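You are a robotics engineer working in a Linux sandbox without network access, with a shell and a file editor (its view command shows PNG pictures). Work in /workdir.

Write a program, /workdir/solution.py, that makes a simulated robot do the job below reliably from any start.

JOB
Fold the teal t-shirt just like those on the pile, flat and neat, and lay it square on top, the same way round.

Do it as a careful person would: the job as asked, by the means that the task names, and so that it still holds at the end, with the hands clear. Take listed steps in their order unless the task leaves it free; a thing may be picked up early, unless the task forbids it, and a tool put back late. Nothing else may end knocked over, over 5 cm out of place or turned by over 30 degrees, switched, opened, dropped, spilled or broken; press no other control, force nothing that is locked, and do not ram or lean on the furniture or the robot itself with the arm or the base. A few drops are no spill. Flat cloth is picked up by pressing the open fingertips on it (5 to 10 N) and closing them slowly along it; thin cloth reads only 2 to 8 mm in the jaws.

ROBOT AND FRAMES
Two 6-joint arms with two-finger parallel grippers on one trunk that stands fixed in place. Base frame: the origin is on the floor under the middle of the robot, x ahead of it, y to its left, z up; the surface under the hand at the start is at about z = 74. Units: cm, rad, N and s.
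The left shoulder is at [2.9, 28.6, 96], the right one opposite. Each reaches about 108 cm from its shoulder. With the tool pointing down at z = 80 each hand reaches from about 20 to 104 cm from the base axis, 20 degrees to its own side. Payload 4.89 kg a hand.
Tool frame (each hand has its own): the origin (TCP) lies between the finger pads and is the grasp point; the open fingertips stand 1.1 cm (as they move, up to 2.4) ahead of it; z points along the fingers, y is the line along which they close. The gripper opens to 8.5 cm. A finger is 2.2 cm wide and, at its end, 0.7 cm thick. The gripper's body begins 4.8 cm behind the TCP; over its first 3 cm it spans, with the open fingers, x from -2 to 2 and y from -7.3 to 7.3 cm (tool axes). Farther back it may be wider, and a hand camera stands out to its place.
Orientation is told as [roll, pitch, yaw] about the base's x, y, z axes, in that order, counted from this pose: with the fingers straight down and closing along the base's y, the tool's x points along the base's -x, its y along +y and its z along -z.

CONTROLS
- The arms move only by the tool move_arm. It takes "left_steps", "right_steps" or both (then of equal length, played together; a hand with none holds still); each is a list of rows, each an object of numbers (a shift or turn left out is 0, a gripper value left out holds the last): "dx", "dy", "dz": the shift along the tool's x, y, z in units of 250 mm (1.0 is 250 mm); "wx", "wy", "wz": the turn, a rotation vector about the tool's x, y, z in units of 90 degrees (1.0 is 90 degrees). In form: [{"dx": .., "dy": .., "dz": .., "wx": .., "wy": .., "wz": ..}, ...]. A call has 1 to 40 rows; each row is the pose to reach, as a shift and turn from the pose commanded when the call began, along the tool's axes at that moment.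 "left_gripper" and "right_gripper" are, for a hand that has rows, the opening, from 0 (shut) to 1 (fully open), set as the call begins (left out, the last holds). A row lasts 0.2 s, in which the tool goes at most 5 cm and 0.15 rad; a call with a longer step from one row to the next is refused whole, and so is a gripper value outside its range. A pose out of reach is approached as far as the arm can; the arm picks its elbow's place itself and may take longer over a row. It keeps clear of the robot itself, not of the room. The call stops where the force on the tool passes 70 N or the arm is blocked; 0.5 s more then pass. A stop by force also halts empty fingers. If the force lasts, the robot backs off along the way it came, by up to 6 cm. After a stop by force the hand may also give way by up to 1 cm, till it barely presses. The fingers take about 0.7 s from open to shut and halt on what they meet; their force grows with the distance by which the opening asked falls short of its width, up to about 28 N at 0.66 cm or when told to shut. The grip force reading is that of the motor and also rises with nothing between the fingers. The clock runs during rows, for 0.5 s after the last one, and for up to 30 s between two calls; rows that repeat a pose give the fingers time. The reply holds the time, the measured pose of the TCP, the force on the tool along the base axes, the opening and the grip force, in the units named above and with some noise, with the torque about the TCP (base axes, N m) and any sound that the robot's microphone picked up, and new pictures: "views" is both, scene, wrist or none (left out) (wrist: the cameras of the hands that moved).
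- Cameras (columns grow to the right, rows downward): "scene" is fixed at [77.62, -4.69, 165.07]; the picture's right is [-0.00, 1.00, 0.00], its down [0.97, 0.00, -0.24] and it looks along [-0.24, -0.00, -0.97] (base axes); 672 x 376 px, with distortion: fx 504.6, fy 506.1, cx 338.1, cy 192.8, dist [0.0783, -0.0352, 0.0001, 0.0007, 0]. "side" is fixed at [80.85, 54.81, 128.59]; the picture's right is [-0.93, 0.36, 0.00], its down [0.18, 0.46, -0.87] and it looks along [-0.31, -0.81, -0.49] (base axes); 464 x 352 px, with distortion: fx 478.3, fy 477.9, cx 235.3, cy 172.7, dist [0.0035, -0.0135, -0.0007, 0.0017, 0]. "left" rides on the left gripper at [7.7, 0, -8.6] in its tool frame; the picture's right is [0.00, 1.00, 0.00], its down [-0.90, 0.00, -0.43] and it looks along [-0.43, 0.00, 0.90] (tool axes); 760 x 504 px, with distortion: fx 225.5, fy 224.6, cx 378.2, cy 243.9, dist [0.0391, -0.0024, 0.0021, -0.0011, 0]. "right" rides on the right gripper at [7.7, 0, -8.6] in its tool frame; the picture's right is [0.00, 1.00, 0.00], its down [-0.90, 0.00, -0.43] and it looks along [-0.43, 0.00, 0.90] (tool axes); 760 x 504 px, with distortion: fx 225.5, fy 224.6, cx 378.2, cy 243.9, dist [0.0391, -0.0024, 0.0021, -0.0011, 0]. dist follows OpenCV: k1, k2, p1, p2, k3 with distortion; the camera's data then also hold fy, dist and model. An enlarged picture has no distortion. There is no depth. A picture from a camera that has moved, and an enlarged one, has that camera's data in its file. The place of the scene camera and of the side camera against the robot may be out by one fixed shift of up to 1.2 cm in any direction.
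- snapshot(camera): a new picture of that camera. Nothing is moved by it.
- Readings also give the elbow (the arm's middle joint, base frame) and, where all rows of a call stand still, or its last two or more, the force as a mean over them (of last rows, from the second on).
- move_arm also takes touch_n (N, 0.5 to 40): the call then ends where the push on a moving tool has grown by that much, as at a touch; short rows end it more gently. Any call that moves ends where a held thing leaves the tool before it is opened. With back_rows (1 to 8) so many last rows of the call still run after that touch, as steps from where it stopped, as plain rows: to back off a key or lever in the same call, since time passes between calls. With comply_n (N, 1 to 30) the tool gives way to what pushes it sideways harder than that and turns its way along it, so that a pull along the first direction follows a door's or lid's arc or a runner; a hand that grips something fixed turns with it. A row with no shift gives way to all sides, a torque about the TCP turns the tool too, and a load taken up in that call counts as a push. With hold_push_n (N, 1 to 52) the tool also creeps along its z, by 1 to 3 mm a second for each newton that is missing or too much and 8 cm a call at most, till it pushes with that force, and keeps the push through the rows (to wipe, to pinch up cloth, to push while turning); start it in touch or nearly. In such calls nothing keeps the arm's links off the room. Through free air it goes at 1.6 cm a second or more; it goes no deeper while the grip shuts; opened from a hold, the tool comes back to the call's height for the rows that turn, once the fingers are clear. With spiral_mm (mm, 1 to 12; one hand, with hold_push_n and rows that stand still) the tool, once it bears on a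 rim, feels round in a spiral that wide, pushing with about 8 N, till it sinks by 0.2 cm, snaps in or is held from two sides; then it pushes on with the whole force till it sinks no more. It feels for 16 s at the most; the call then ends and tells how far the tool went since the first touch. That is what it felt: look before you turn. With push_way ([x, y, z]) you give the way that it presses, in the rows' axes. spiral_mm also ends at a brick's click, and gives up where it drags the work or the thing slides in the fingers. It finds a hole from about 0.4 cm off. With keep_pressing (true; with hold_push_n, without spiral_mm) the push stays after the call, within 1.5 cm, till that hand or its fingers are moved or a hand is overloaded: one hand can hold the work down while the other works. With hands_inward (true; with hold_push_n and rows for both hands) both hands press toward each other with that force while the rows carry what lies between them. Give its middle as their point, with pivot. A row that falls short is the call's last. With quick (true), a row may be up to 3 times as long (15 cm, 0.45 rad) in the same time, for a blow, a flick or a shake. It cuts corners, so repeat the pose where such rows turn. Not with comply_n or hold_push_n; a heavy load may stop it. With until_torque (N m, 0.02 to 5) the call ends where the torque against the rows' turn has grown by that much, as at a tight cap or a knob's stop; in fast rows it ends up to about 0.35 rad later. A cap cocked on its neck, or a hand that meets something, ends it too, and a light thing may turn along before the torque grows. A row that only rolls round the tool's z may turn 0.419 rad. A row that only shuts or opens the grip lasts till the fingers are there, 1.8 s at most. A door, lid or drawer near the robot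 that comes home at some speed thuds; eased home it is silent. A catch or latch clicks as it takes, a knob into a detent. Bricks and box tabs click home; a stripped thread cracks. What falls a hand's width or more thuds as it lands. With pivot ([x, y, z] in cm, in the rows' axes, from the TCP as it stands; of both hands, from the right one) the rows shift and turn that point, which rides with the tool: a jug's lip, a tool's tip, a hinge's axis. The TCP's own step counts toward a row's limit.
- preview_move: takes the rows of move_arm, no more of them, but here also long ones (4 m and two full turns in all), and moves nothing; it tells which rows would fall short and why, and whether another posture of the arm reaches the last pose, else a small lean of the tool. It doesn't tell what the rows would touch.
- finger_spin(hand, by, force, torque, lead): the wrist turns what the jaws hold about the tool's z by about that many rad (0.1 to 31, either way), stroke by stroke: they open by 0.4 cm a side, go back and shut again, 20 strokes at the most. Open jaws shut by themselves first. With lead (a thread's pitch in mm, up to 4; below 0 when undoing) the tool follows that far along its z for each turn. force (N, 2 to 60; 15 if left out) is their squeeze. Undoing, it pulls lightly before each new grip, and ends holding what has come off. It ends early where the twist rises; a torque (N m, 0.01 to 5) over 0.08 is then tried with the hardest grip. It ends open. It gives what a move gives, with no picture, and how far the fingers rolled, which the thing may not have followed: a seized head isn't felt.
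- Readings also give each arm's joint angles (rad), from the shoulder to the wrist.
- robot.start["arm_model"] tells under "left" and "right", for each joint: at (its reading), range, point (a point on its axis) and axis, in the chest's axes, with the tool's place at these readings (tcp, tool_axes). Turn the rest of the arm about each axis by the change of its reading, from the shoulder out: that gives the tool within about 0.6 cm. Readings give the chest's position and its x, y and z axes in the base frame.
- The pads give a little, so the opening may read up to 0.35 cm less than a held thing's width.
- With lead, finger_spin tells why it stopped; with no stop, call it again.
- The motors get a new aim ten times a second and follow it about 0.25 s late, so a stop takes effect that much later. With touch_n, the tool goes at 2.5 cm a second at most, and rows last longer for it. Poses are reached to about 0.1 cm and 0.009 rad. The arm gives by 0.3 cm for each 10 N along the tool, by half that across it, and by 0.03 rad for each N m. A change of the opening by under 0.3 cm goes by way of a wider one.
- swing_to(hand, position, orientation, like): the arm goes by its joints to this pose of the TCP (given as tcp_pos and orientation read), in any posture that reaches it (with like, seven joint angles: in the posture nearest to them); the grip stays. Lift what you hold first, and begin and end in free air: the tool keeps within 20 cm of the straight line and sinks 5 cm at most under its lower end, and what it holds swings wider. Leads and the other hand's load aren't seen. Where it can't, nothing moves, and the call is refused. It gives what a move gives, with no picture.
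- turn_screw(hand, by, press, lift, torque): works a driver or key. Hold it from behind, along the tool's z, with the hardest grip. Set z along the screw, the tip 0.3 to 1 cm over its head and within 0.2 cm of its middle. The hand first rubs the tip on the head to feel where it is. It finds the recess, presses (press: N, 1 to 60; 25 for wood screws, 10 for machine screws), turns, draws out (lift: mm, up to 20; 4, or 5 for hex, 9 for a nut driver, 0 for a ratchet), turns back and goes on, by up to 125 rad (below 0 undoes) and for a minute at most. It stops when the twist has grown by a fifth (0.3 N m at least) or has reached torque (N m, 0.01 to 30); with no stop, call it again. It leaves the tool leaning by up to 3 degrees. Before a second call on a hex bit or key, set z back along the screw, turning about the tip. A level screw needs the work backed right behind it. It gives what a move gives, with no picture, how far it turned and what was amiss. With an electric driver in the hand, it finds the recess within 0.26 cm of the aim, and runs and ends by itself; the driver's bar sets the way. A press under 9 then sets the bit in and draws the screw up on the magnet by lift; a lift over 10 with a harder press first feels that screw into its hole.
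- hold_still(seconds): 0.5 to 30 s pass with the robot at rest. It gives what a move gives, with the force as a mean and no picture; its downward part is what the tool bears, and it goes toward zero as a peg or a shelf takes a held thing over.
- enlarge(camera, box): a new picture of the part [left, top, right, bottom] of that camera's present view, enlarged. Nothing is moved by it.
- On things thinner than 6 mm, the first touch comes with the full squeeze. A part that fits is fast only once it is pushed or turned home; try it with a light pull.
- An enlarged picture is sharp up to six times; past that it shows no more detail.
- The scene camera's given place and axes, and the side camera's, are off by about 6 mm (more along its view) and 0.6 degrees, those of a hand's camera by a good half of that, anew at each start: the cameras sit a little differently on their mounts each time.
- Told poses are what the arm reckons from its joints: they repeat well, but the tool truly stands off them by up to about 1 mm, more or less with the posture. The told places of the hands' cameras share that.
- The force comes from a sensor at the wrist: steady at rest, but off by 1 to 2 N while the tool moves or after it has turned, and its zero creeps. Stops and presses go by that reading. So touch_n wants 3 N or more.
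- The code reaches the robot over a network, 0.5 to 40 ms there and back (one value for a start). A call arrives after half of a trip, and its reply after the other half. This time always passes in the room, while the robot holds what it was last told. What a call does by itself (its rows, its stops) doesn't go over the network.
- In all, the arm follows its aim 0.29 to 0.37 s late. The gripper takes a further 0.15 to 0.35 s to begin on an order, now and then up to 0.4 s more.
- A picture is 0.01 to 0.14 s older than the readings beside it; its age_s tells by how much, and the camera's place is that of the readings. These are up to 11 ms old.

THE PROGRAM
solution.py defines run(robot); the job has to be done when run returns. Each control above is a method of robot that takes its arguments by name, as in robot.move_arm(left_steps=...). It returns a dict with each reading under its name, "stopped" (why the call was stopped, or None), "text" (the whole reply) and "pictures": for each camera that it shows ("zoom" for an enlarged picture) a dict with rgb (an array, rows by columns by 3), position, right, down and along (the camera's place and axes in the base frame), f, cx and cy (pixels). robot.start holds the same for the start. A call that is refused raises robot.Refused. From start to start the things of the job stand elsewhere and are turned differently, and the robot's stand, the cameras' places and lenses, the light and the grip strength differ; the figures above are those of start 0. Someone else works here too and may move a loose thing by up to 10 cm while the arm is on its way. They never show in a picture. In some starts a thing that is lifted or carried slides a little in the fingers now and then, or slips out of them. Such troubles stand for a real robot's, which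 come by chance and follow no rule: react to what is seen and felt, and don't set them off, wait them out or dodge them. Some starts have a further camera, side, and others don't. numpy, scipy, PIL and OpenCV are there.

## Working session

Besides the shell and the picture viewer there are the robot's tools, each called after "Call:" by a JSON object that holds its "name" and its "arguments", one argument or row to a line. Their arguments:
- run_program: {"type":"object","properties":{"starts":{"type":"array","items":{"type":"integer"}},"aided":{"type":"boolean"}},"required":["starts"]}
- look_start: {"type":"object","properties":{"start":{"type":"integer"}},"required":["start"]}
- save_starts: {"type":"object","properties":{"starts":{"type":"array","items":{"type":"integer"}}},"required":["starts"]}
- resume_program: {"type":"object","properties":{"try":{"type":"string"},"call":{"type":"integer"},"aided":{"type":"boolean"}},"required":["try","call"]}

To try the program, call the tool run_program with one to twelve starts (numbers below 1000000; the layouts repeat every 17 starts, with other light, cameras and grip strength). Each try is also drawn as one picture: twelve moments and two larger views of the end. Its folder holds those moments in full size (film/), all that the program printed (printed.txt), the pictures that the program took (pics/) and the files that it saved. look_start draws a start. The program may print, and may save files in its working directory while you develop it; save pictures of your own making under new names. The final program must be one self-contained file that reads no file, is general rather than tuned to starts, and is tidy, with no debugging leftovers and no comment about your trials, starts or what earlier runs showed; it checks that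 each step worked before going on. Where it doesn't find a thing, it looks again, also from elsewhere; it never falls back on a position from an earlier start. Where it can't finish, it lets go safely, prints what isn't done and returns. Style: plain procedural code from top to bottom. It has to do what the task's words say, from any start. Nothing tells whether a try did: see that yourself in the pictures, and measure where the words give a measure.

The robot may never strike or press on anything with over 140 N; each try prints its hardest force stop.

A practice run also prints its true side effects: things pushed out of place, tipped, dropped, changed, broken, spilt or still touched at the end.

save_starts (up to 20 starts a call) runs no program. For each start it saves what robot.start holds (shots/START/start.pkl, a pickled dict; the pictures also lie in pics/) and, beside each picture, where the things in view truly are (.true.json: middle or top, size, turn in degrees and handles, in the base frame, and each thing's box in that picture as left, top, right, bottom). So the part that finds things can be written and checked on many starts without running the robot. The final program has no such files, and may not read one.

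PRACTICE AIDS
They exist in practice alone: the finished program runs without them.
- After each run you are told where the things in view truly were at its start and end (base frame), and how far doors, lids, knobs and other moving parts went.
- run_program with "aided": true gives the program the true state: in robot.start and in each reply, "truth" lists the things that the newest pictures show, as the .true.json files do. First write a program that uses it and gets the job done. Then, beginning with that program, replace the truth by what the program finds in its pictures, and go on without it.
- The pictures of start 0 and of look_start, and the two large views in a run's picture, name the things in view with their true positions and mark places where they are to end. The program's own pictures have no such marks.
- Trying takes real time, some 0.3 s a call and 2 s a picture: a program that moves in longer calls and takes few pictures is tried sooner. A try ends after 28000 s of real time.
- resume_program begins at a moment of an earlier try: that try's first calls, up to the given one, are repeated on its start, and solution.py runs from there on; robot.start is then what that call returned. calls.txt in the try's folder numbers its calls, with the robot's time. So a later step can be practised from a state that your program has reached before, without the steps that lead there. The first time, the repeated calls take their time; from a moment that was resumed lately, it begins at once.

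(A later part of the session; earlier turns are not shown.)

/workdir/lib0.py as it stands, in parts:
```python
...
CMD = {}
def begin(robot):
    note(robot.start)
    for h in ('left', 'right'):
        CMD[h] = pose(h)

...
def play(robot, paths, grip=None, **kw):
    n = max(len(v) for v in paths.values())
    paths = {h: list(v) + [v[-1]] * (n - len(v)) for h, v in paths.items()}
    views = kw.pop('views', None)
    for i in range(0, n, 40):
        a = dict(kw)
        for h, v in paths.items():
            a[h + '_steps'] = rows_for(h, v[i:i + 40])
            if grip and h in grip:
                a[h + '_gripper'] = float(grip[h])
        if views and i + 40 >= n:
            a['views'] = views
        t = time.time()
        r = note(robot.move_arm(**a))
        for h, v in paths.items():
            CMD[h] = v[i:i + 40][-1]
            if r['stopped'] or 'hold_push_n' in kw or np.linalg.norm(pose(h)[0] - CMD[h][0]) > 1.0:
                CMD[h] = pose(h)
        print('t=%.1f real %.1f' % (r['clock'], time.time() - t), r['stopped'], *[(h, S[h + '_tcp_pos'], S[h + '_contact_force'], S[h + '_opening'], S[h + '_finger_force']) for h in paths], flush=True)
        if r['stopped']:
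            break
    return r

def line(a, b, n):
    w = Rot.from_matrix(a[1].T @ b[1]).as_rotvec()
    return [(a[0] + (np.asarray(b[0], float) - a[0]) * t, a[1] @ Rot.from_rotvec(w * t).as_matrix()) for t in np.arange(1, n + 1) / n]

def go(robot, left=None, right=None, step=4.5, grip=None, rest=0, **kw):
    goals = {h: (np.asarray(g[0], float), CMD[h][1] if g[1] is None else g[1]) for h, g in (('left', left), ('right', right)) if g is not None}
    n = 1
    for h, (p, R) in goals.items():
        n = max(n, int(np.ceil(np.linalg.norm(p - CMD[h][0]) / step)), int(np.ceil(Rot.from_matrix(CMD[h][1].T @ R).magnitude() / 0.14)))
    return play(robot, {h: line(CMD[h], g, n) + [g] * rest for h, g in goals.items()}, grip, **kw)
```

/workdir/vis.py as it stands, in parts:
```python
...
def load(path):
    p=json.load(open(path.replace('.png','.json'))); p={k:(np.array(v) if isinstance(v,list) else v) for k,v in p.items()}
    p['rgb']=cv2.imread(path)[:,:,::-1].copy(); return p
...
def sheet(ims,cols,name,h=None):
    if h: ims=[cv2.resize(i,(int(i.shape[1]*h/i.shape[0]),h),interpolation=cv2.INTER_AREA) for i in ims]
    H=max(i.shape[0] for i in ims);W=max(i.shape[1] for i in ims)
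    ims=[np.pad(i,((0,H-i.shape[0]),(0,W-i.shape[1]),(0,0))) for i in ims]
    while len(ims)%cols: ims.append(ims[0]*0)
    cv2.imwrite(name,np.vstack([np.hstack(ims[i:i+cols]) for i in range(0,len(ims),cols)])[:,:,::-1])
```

```bash
cd /workdir; ls runs/003_start0/pics | grep png | tr '\n' ' '; python3 -c "
from vis import *
import glob
ims=[]
for s in range(4):
    fs=sorted(glob.glob(f'runs/003_start{s}/pics/*.png'))
    L=[f for f in fs if 'left' in f][-1]; Rr=[f for f in fs if 'right' in f]; Sd=[f for f in fs if 'side' in f][-1]; Sc=[f for f in fs if 'scene' in f][-1]
    ims+=[load(f)['rgb'] for f in (Rr[-2],L,Sd,Sc)]
sheet(ims,4,'tmp/a.png',h=330)
"
```

```text
000_left.png 000_right.png 000_scene.png 000_side.png 006_right.png 009_left.png 009_right.png 009_scene.png 010_side.png 012_left.png 
```

View /workdir/tmp/a.png

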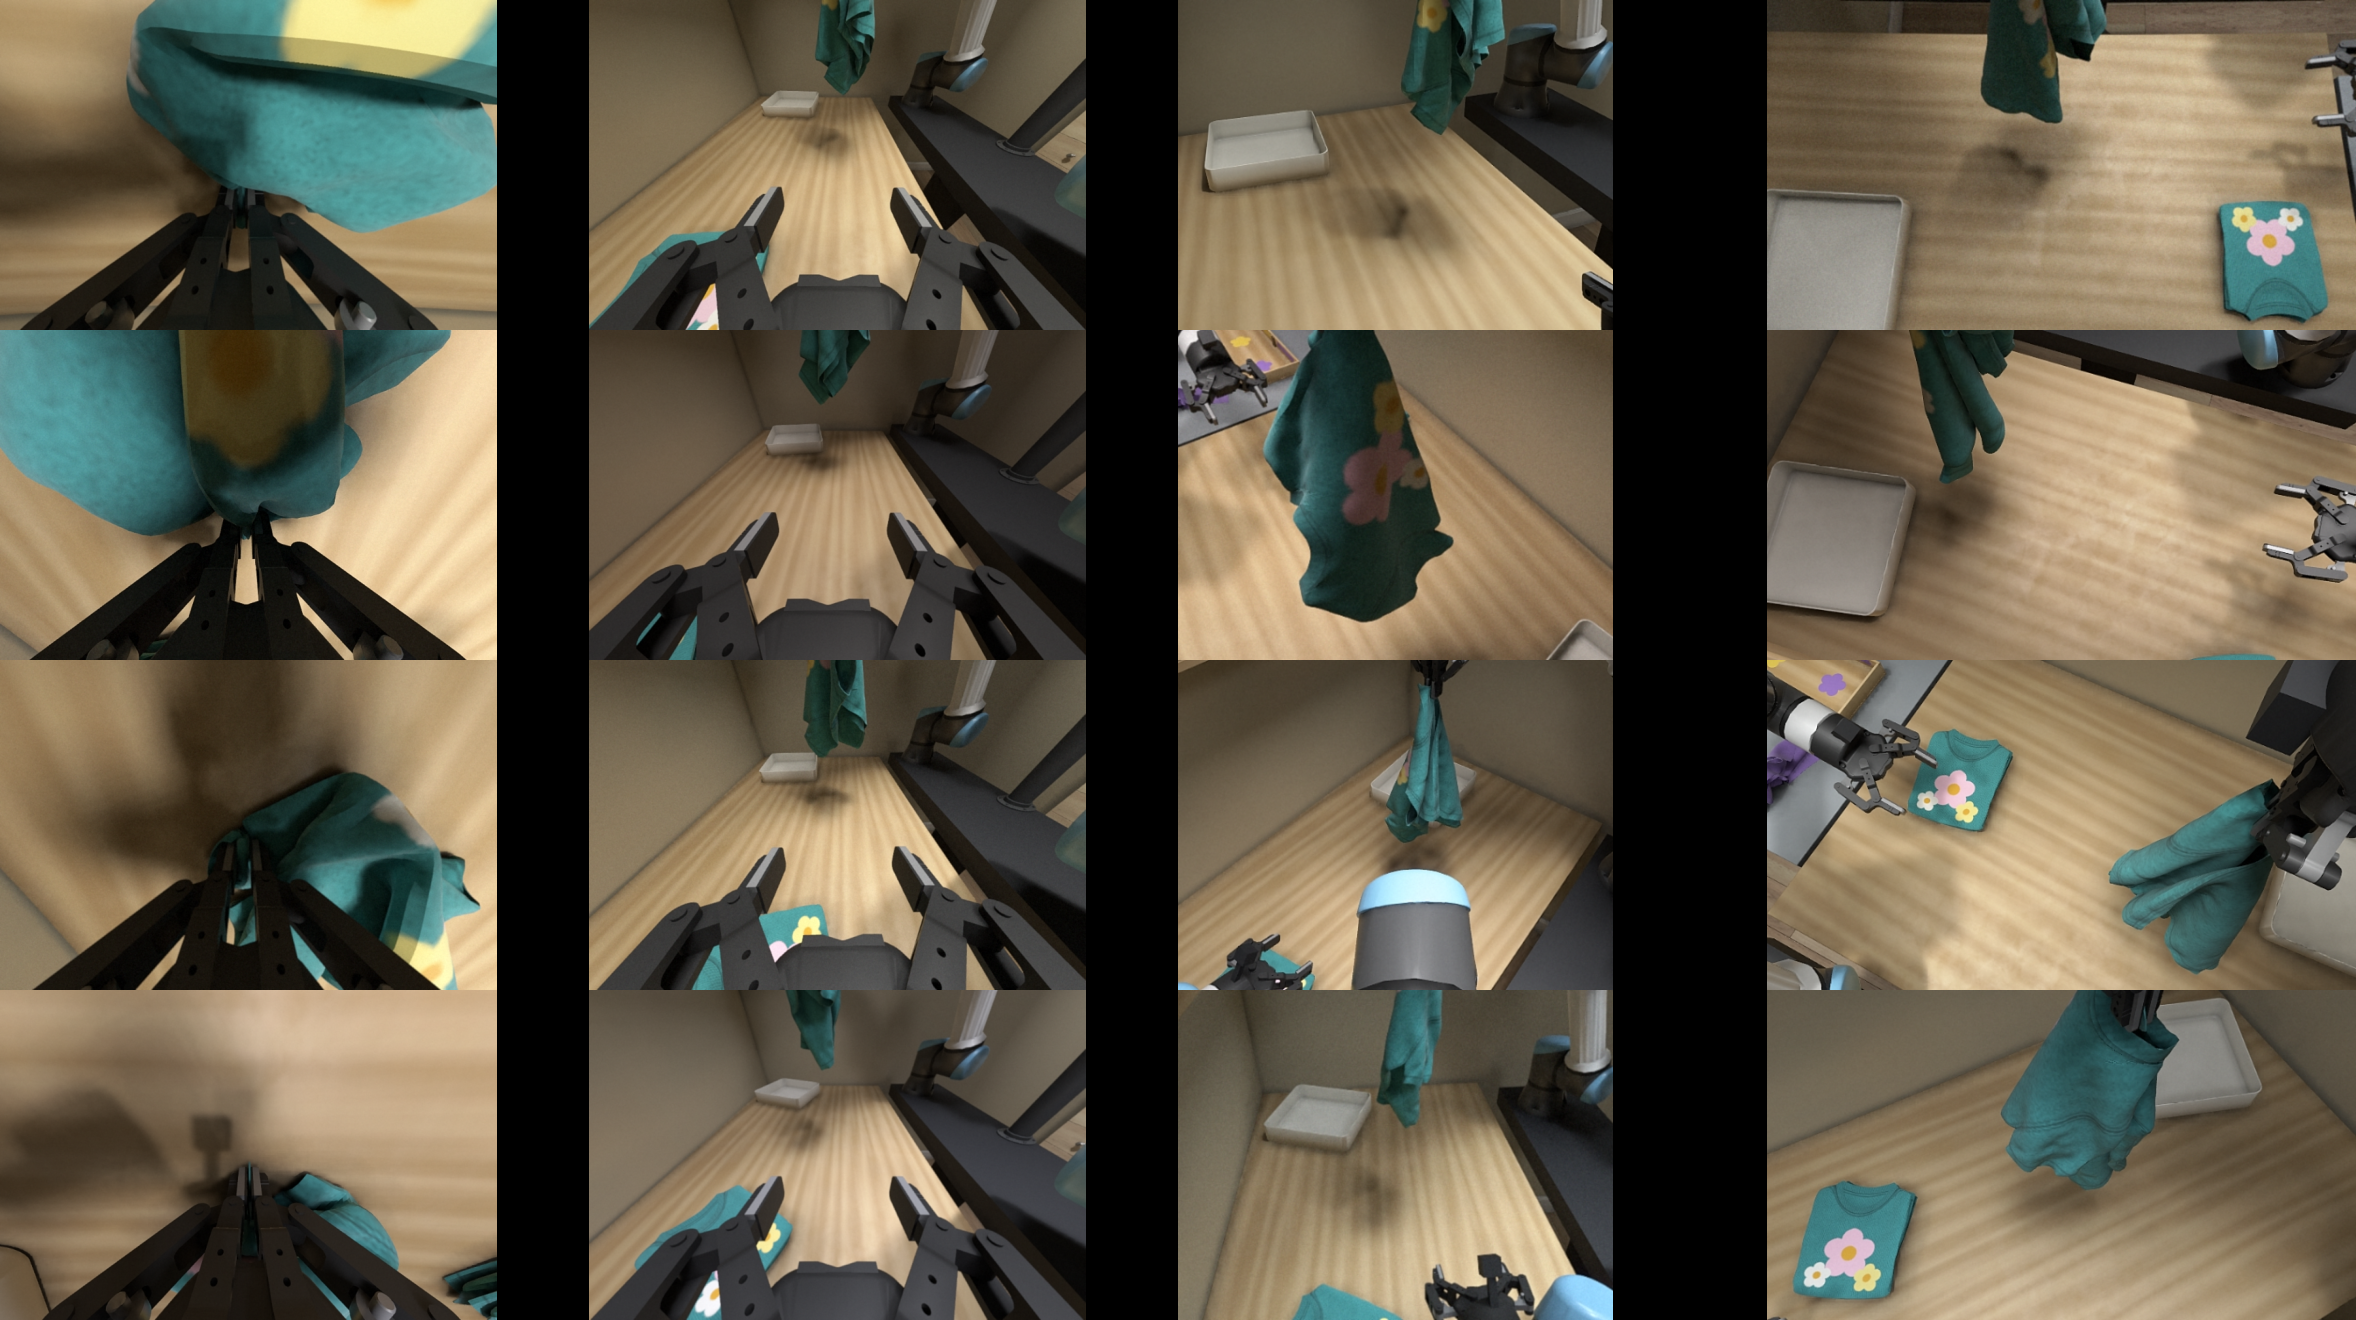

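```bash
cd /workdir; cat > kin.py <<'EOF'
import numpy as np, pickle
from scipy.spatial.transform import Rotation as Rot
from scipy.optimize import least_squares
AM=pickle.load(open('/workdir/shots/0/start.pkl','rb'))['arm_model']
J=[0,1,3,4,5,6]
DOWN=np.diag([-1.,1,-1])
def ori(yaw=0,pitch=0,roll=0): return Rot.from_euler('xyz',[roll,pitch,yaw]).as_matrix()@DOWN
def fk(h,q):
    m=AM[h]; R=np.eye(3); t=np.zeros(3); pts=[]
    for j,a in zip(J,q):
        p=np.array(m['point'][j]); pts.append(R@p+t+[0,0,96])
        r=Rot.from_rotvec(np.array(m['axis'][j])*(a-m['at'][j])).as_matrix()
        t=t+R@(p-r@p); R=R@r
    return R@np.array(m['tcp'])+t+[0,0,96], R@np.array(m['tool_axes']).T, pts
def ik(h,p,R,q0=None):
    m=AM[h]
    if q0 is None: q0=np.array(m['at'])[J]
    rg=np.array(m['range'])[J]
    def f(q):
        a,b,_=fk(h,q); return np.r_[a-p,30*Rot.from_matrix(b.T@R).as_rotvec()]
    s=least_squares(f,np.clip(q0,rg[:,0]+1e-3,rg[:,1]-1e-3),bounds=(rg[:,0],rg[:,1]),max_nfev=40)
    return s.x,np.linalg.norm(s.fun)
def follow(h,poses,q=None,n=6,show=True):
    if q is None: q=np.array(AM[h]['at'])[J]
    for p,R in poses:
        p=np.array(p,float); a,b,_=fk(h,q); w=Rot.from_matrix(b.T@R).as_rotvec(); worst=0
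        for t in np.arange(1,n+1)/n:
            q,e=ik(h,a+(p-a)*t,b@Rot.from_rotvec(w*t).as_matrix(),q); worst=max(worst,e)
        pts=fk(h,q)[2]
        if show: print(h,p,'q',q.round(2),'err %.1f worst %.1f'%(e,worst),'elbow',pts[2].round(),'w1',pts[3].round(),'w2',pts[4].round())
    return q
def frame(z,x):
    z=np.array(z,float);z/=np.linalg.norm(z);x=np.array(x,float);x-=z*(x@z);x/=np.linalg.norm(x)
    return np.stack([x,np.cross(z,x),z],1)
EOF
python3 -c "
from kin import *
H=frame([0,-1,0],[0,0,1])
follow('left',[([40,42,110],ori(np.pi/2)),([50,20,97],H),([48,-9,97],H),([50,15,115],ori(np.pi/2)),([50,20,118],ori(np.pi/2)),([28,20,77],ori(np.pi/2)),([28,20,77],ori(0)),([28,0,77],ori(0)),([24,-10,77],ori(0)),([75,0,118],ori(0)),([70,20,118],ori(0)),([65,20,118],ori(0))])
H=frame([1,-1,0],[0,0,1])
follow('left',[([40,42,110],ori(np.pi/2)),([50,20,97],H),([48,-9,97],H)])
H=frame([0,1,0],[0,0,1])
follow('right',[([50,-20,110],ori(-np.pi/2)),([50,-20,97],H),([48,9,97],H),([48,0,135],H)])
"
```

```text
left [ 40.  42. 110.] q [-0.41 -0.44  2.01  1.58  1.57  1.17] err 0.0 worst 0.0 elbow [-10.  34. 135.] w1 [ 26.  50. 134.] w2 [ 31.  38. 134.]
left [50. 20. 97.] q [-0.36  0.37  2.02  0.82  0.36 -0.  ] err 0.0 worst 0.0 elbow [ 21.  47. 136.] w1 [ 46.  56. 107.] w2 [ 50.  44. 107.]
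left [48. -9. 97.] q [ 0.3   0.47  1.85  0.75 -0.3   0.  ] err 0.0 worst 0.0 elbow [ 24.  36. 134.] w1 [ 52.  27. 107.] w2 [ 48.  15. 107.]
left [ 50.  15. 115.] q [ 0.27  0.24  1.41 -1.15 -1.55 -1.3 ] err 12.5 worst 12.5 elbow [ 16.  39. 137.] w1 [ 53.  28. 134.] w2 [ 50.  16. 134.]
left [ 50.  20. 118.] q [ 0.17  0.17  1.45 -1.15 -1.56 -1.4 ] err 13.9 worst 13.9 elbow [ 13.  40. 138.] w1 [ 51.  33. 136.] w2 [ 49.  21. 136.]
left [28. 20. 77.] q [ 0.34  0.43  2.17 -0.55 -1.57 -1.23] err 0.0 worst 0.0 elbow [ 22.  35. 135.] w1 [ 42.  29. 101.] w2 [ 37.  17. 101.]
left [28. 20. 77.] q [ 0.34  0.43  2.17 -0.55 -1.57 -2.8 ] err 0.0 worst 0.0 elbow [ 22.  35. 135.] w1 [ 42.  29. 101.] w2 [ 37.  17. 101.]
left [28.  0. 77.] q [ 0.8   0.7   1.64 -0.8  -1.57 -2.34] err 0.0 worst 0.0 elbow [ 25.  22. 129.] w1 [ 44.   2. 101.] w2 [ 35.  -7. 101.]
left [ 24. -10.  77.] q [ 0.99  0.84  1.36 -0.94 -1.57 -2.15] err 0.0 worst 0.0 elbow [ 23.  15. 124.] w1 [ 40. -11. 101.] w2 [ 29. -18. 101.]
left [ 75.   0. 118.] q [ 0.34  0.71  0.69 -1.15 -1.52 -2.78] err 21.3 worst 21.3 elbow [ 32.  32. 128.] w1 [ 68.  19. 135.] w2 [ 64.   7. 135.]
left [ 70.  20. 118.] q [ 0.1   0.49  1.01 -1.15 -1.54 -3.03] err 17.2 worst 17.2 elbow [ 26.  39. 133.] w1 [ 65.  35. 136.] w2 [ 63.  23. 136.]
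left [ 65.  20. 118.] q [ 0.12  0.41  1.13 -1.15 -1.54 -3.02] err 16.1 worst 16.1 elbow [ 23.  39. 135.] w1 [ 62.  35. 136.] w2 [ 60.  22. 136.]
left [ 40.  42. 110.] q [-0.41 -0.44  2.01  1.58  1.57  1.17] err 0.0 worst 0.0 elbow [-10.  34. 135.] w1 [ 26.  50. 134.] w2 [ 31.  38. 134.]
left [50. 20. 97.] q [-0.33  0.75  2.53  4.76  0.44  3.05] err 1.3 worst 1.3 elbow [ 34.  51. 127.] w1 [28. 49. 88.] w2 [32. 37. 88.]
left [48. -9. 97.] q [0.61 0.8  2.1  4.46 1.4  3.05] err 2.6 worst 2.6 elbow [ 31.  24. 125.] w1 [38. 19. 87.] w2 [31.  8. 87.]
right [ 50. -20. 110.] q [ 0.19 -0.04  1.72  1.68  1.57  1.76] err 0.0 worst 0.0 elbow [  4. -42. 138.] w1 [ 43. -34. 134.] w2 [ 40. -22. 134.]
right [ 50. -20.  97.] q [-0.36  0.37  2.02  0.82  0.36  0.  ] err 0.0 worst 0.0 elbow [ 21. -47. 136.] w1 [ 46. -56. 107.] w2 [ 50. -44. 107.]
right [48.  9. 97.] q [ 0.3   0.47  1.85  0.75 -0.3   0.  ] err 0.0 worst 0.0 elbow [ 24. -36. 134.] w1 [ 52. -27. 107.] w2 [ 48. -15. 107.]
right [ 48.   0. 135.] q [ 0.1   0.12  1.28 -0.17 -0.1  -0.  ] err 0.0 worst 0.0 elbow [ 11. -41. 138.] w1 [ 49. -37. 145.] w2 [ 48. -24. 145.]
```

```bash
cd /workdir; python3 - <<'EOF'
s=open('lib0.py').read()
s=s.replace("print('t=%.1f real %.1f' % (r['clock'], time.time() - t), r['stopped'],","print('t=%.1f real %.0f' % (r['clock'], time.time() - t), (r['stopped'] or '')[:60], [k for k in r if 'reach' in k],")
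s+='''
def via(robot, left=None, right=None, step=4.5, grip=None, rest=0, **kw):
    ways = {h: w for h, w in (('left', left), ('right', right)) if w is not None}
    paths = {h: [] for h in ways}
    last = {h: CMD[h] for h in ways}
    for i in range(max(len(w) for w in ways.values())):
        n = 1
        goals = {}
        for h, w in ways.items():
            g = w[min(i, len(w) - 1)]
            goals[h] = (np.asarray(g[0], float), last[h][1] if g[1] is None else g[1])
            n = max(n, int(np.ceil(np.linalg.norm(goals[h][0] - last[h][0]) / step)), int(np.ceil(Rot.from_matrix(last[h][1].T @ goals[h][1]).magnitude() / 0.14)))
        for h in ways:
            paths[h] += line(last[h], goals[h], n)
            last[h] = goals[h]
    return play(robot, {h: p + [p[-1]] * rest for h, p in paths.items()}, grip, **kw)

def tr(r):
    for t in r.get('truth') or []:
        if t['name']=='teal t-shirt':
            print('TRUE', t['centre'], t['own_corners'], t['neck'], t['lies_open'], flush=True); return t

def which(robot):
    L=[53.31,53.79,62.7,53.92,67.02,49.31,57.32,49.78,62.07,56.0,60.56,63.45,59.98,59.37,58.88,67.13,67.71]
    return int(np.argmin(np.abs(np.array(L)-robot.start['left_tcp_pos'][0])))

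def pinch(robot, pts, op=0.5, views=None):
    """pts: hand -> (x,y,yaw)"""
    via(robot, **{h:[([x,y,83],ori(a)),([x,y,77.3],None)] for h,(x,y,a) in pts.items()}, grip={h:op for h in pts})
    go(robot, **{h:(CMD[h][0],None) for h in pts}, hold_push_n=7, rest=3)
    return go(robot, **{h:(CMD[h][0],None) for h in pts}, grip={h:0 for h in pts}, hold_push_n=7, rest=2, views=views)
'''
open('lib0.py','w').write(s)
EOF
cat > exp.py <<'EOF'
def inward(p, c, d=2.2):
    v=np.array(c[:2])-p[:2]; v/=np.linalg.norm(v)
    return np.array(p[:2])+d*v, v

def yaw_across(v):
    a=np.arctan2(v[1],v[0])
    return (a+np.pi/2)%np.pi-np.pi/2

def run(robot):
    begin(robot)
    t=tr(robot.start); c=np.array(t['centre'])-[74.3,-4.2,0]
    k=which(robot); print('k',k)
    go(robot,left=([45,40,110],ori(0)))
    if k in (0,1,2,3,4,5):
        pinch(robot,{'right':(82.0+c[0],-9.8+c[1],0)},op=0.7); h=124
    else:
        pinch(robot,{'right':(65.0+c[0],-6.5+c[1],0)},op=0.5); h=120
    p=CMD['right'][0]
    yaw={0:0,1:0,2:-1.4,3:-1.4,4:1.4,5:1.4}.get(k,0)
    via(robot,right=[(p+[-3,0,15],None),([42,15,h],ori(yaw)),([38,20,h-4],None)],rest=2)
    via(robot,right=[([38,8,h-13],None),([38,-24,80],None)],step=3.5)
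    r=go(robot,left=([36,14,98],ori(0,0.3)),views='both'); t=tr(r)
    oc=np.array(t['own_corners'])
    if k<6:
        tgt=oc[2] if k%2==0 else oc[1]
        q,v=inward(tgt,t['centre'])
        pinch(robot,{'left':(q[0],q[1],yaw_across(v))},op=0.6)
        w=18.0
    else:
        return
    a,b=CMD['left'],CMD['right']
    via(robot,left=[(a[0]+[0,-3,10],None),([60,w-3,117],ori(0))],right=[(b[0]+[0,3,10],None),([60,-w+3,117],ori(0))])
    r=go(robot,left=([60,w+6,117],None),right=([60,-w-6,117],None),touch_n=3,views='both'); tr(r)
    r=robot.snapshot(camera='side')
    yl,yr=CMD['left'][0][1]-0.5,CMD['right'][0][1]+0.5
    via(robot,left=[([66,yl,112],None),([54,yl,99],None),([30,yl,78],None)],right=[([66,yr,112],None),([54,yr,99],None),([30,yr,78],None)],step=3.5)
    go(robot,left=(CMD['left'][0],None),right=(CMD['right'][0],None),grip={'left':0.5,'right':0.5})
    r=via(robot,left=[([30,yl,86],None),([48,17,108],ori(0,0.3))],right=[([30,yr,86],None),([48,-17,108],ori(0,0.3))],grip={'left':1,'right':1},views='both'); tr(r)
EOF
cat lib0.py exp.py > solution.py
```

```text
(no output)
```

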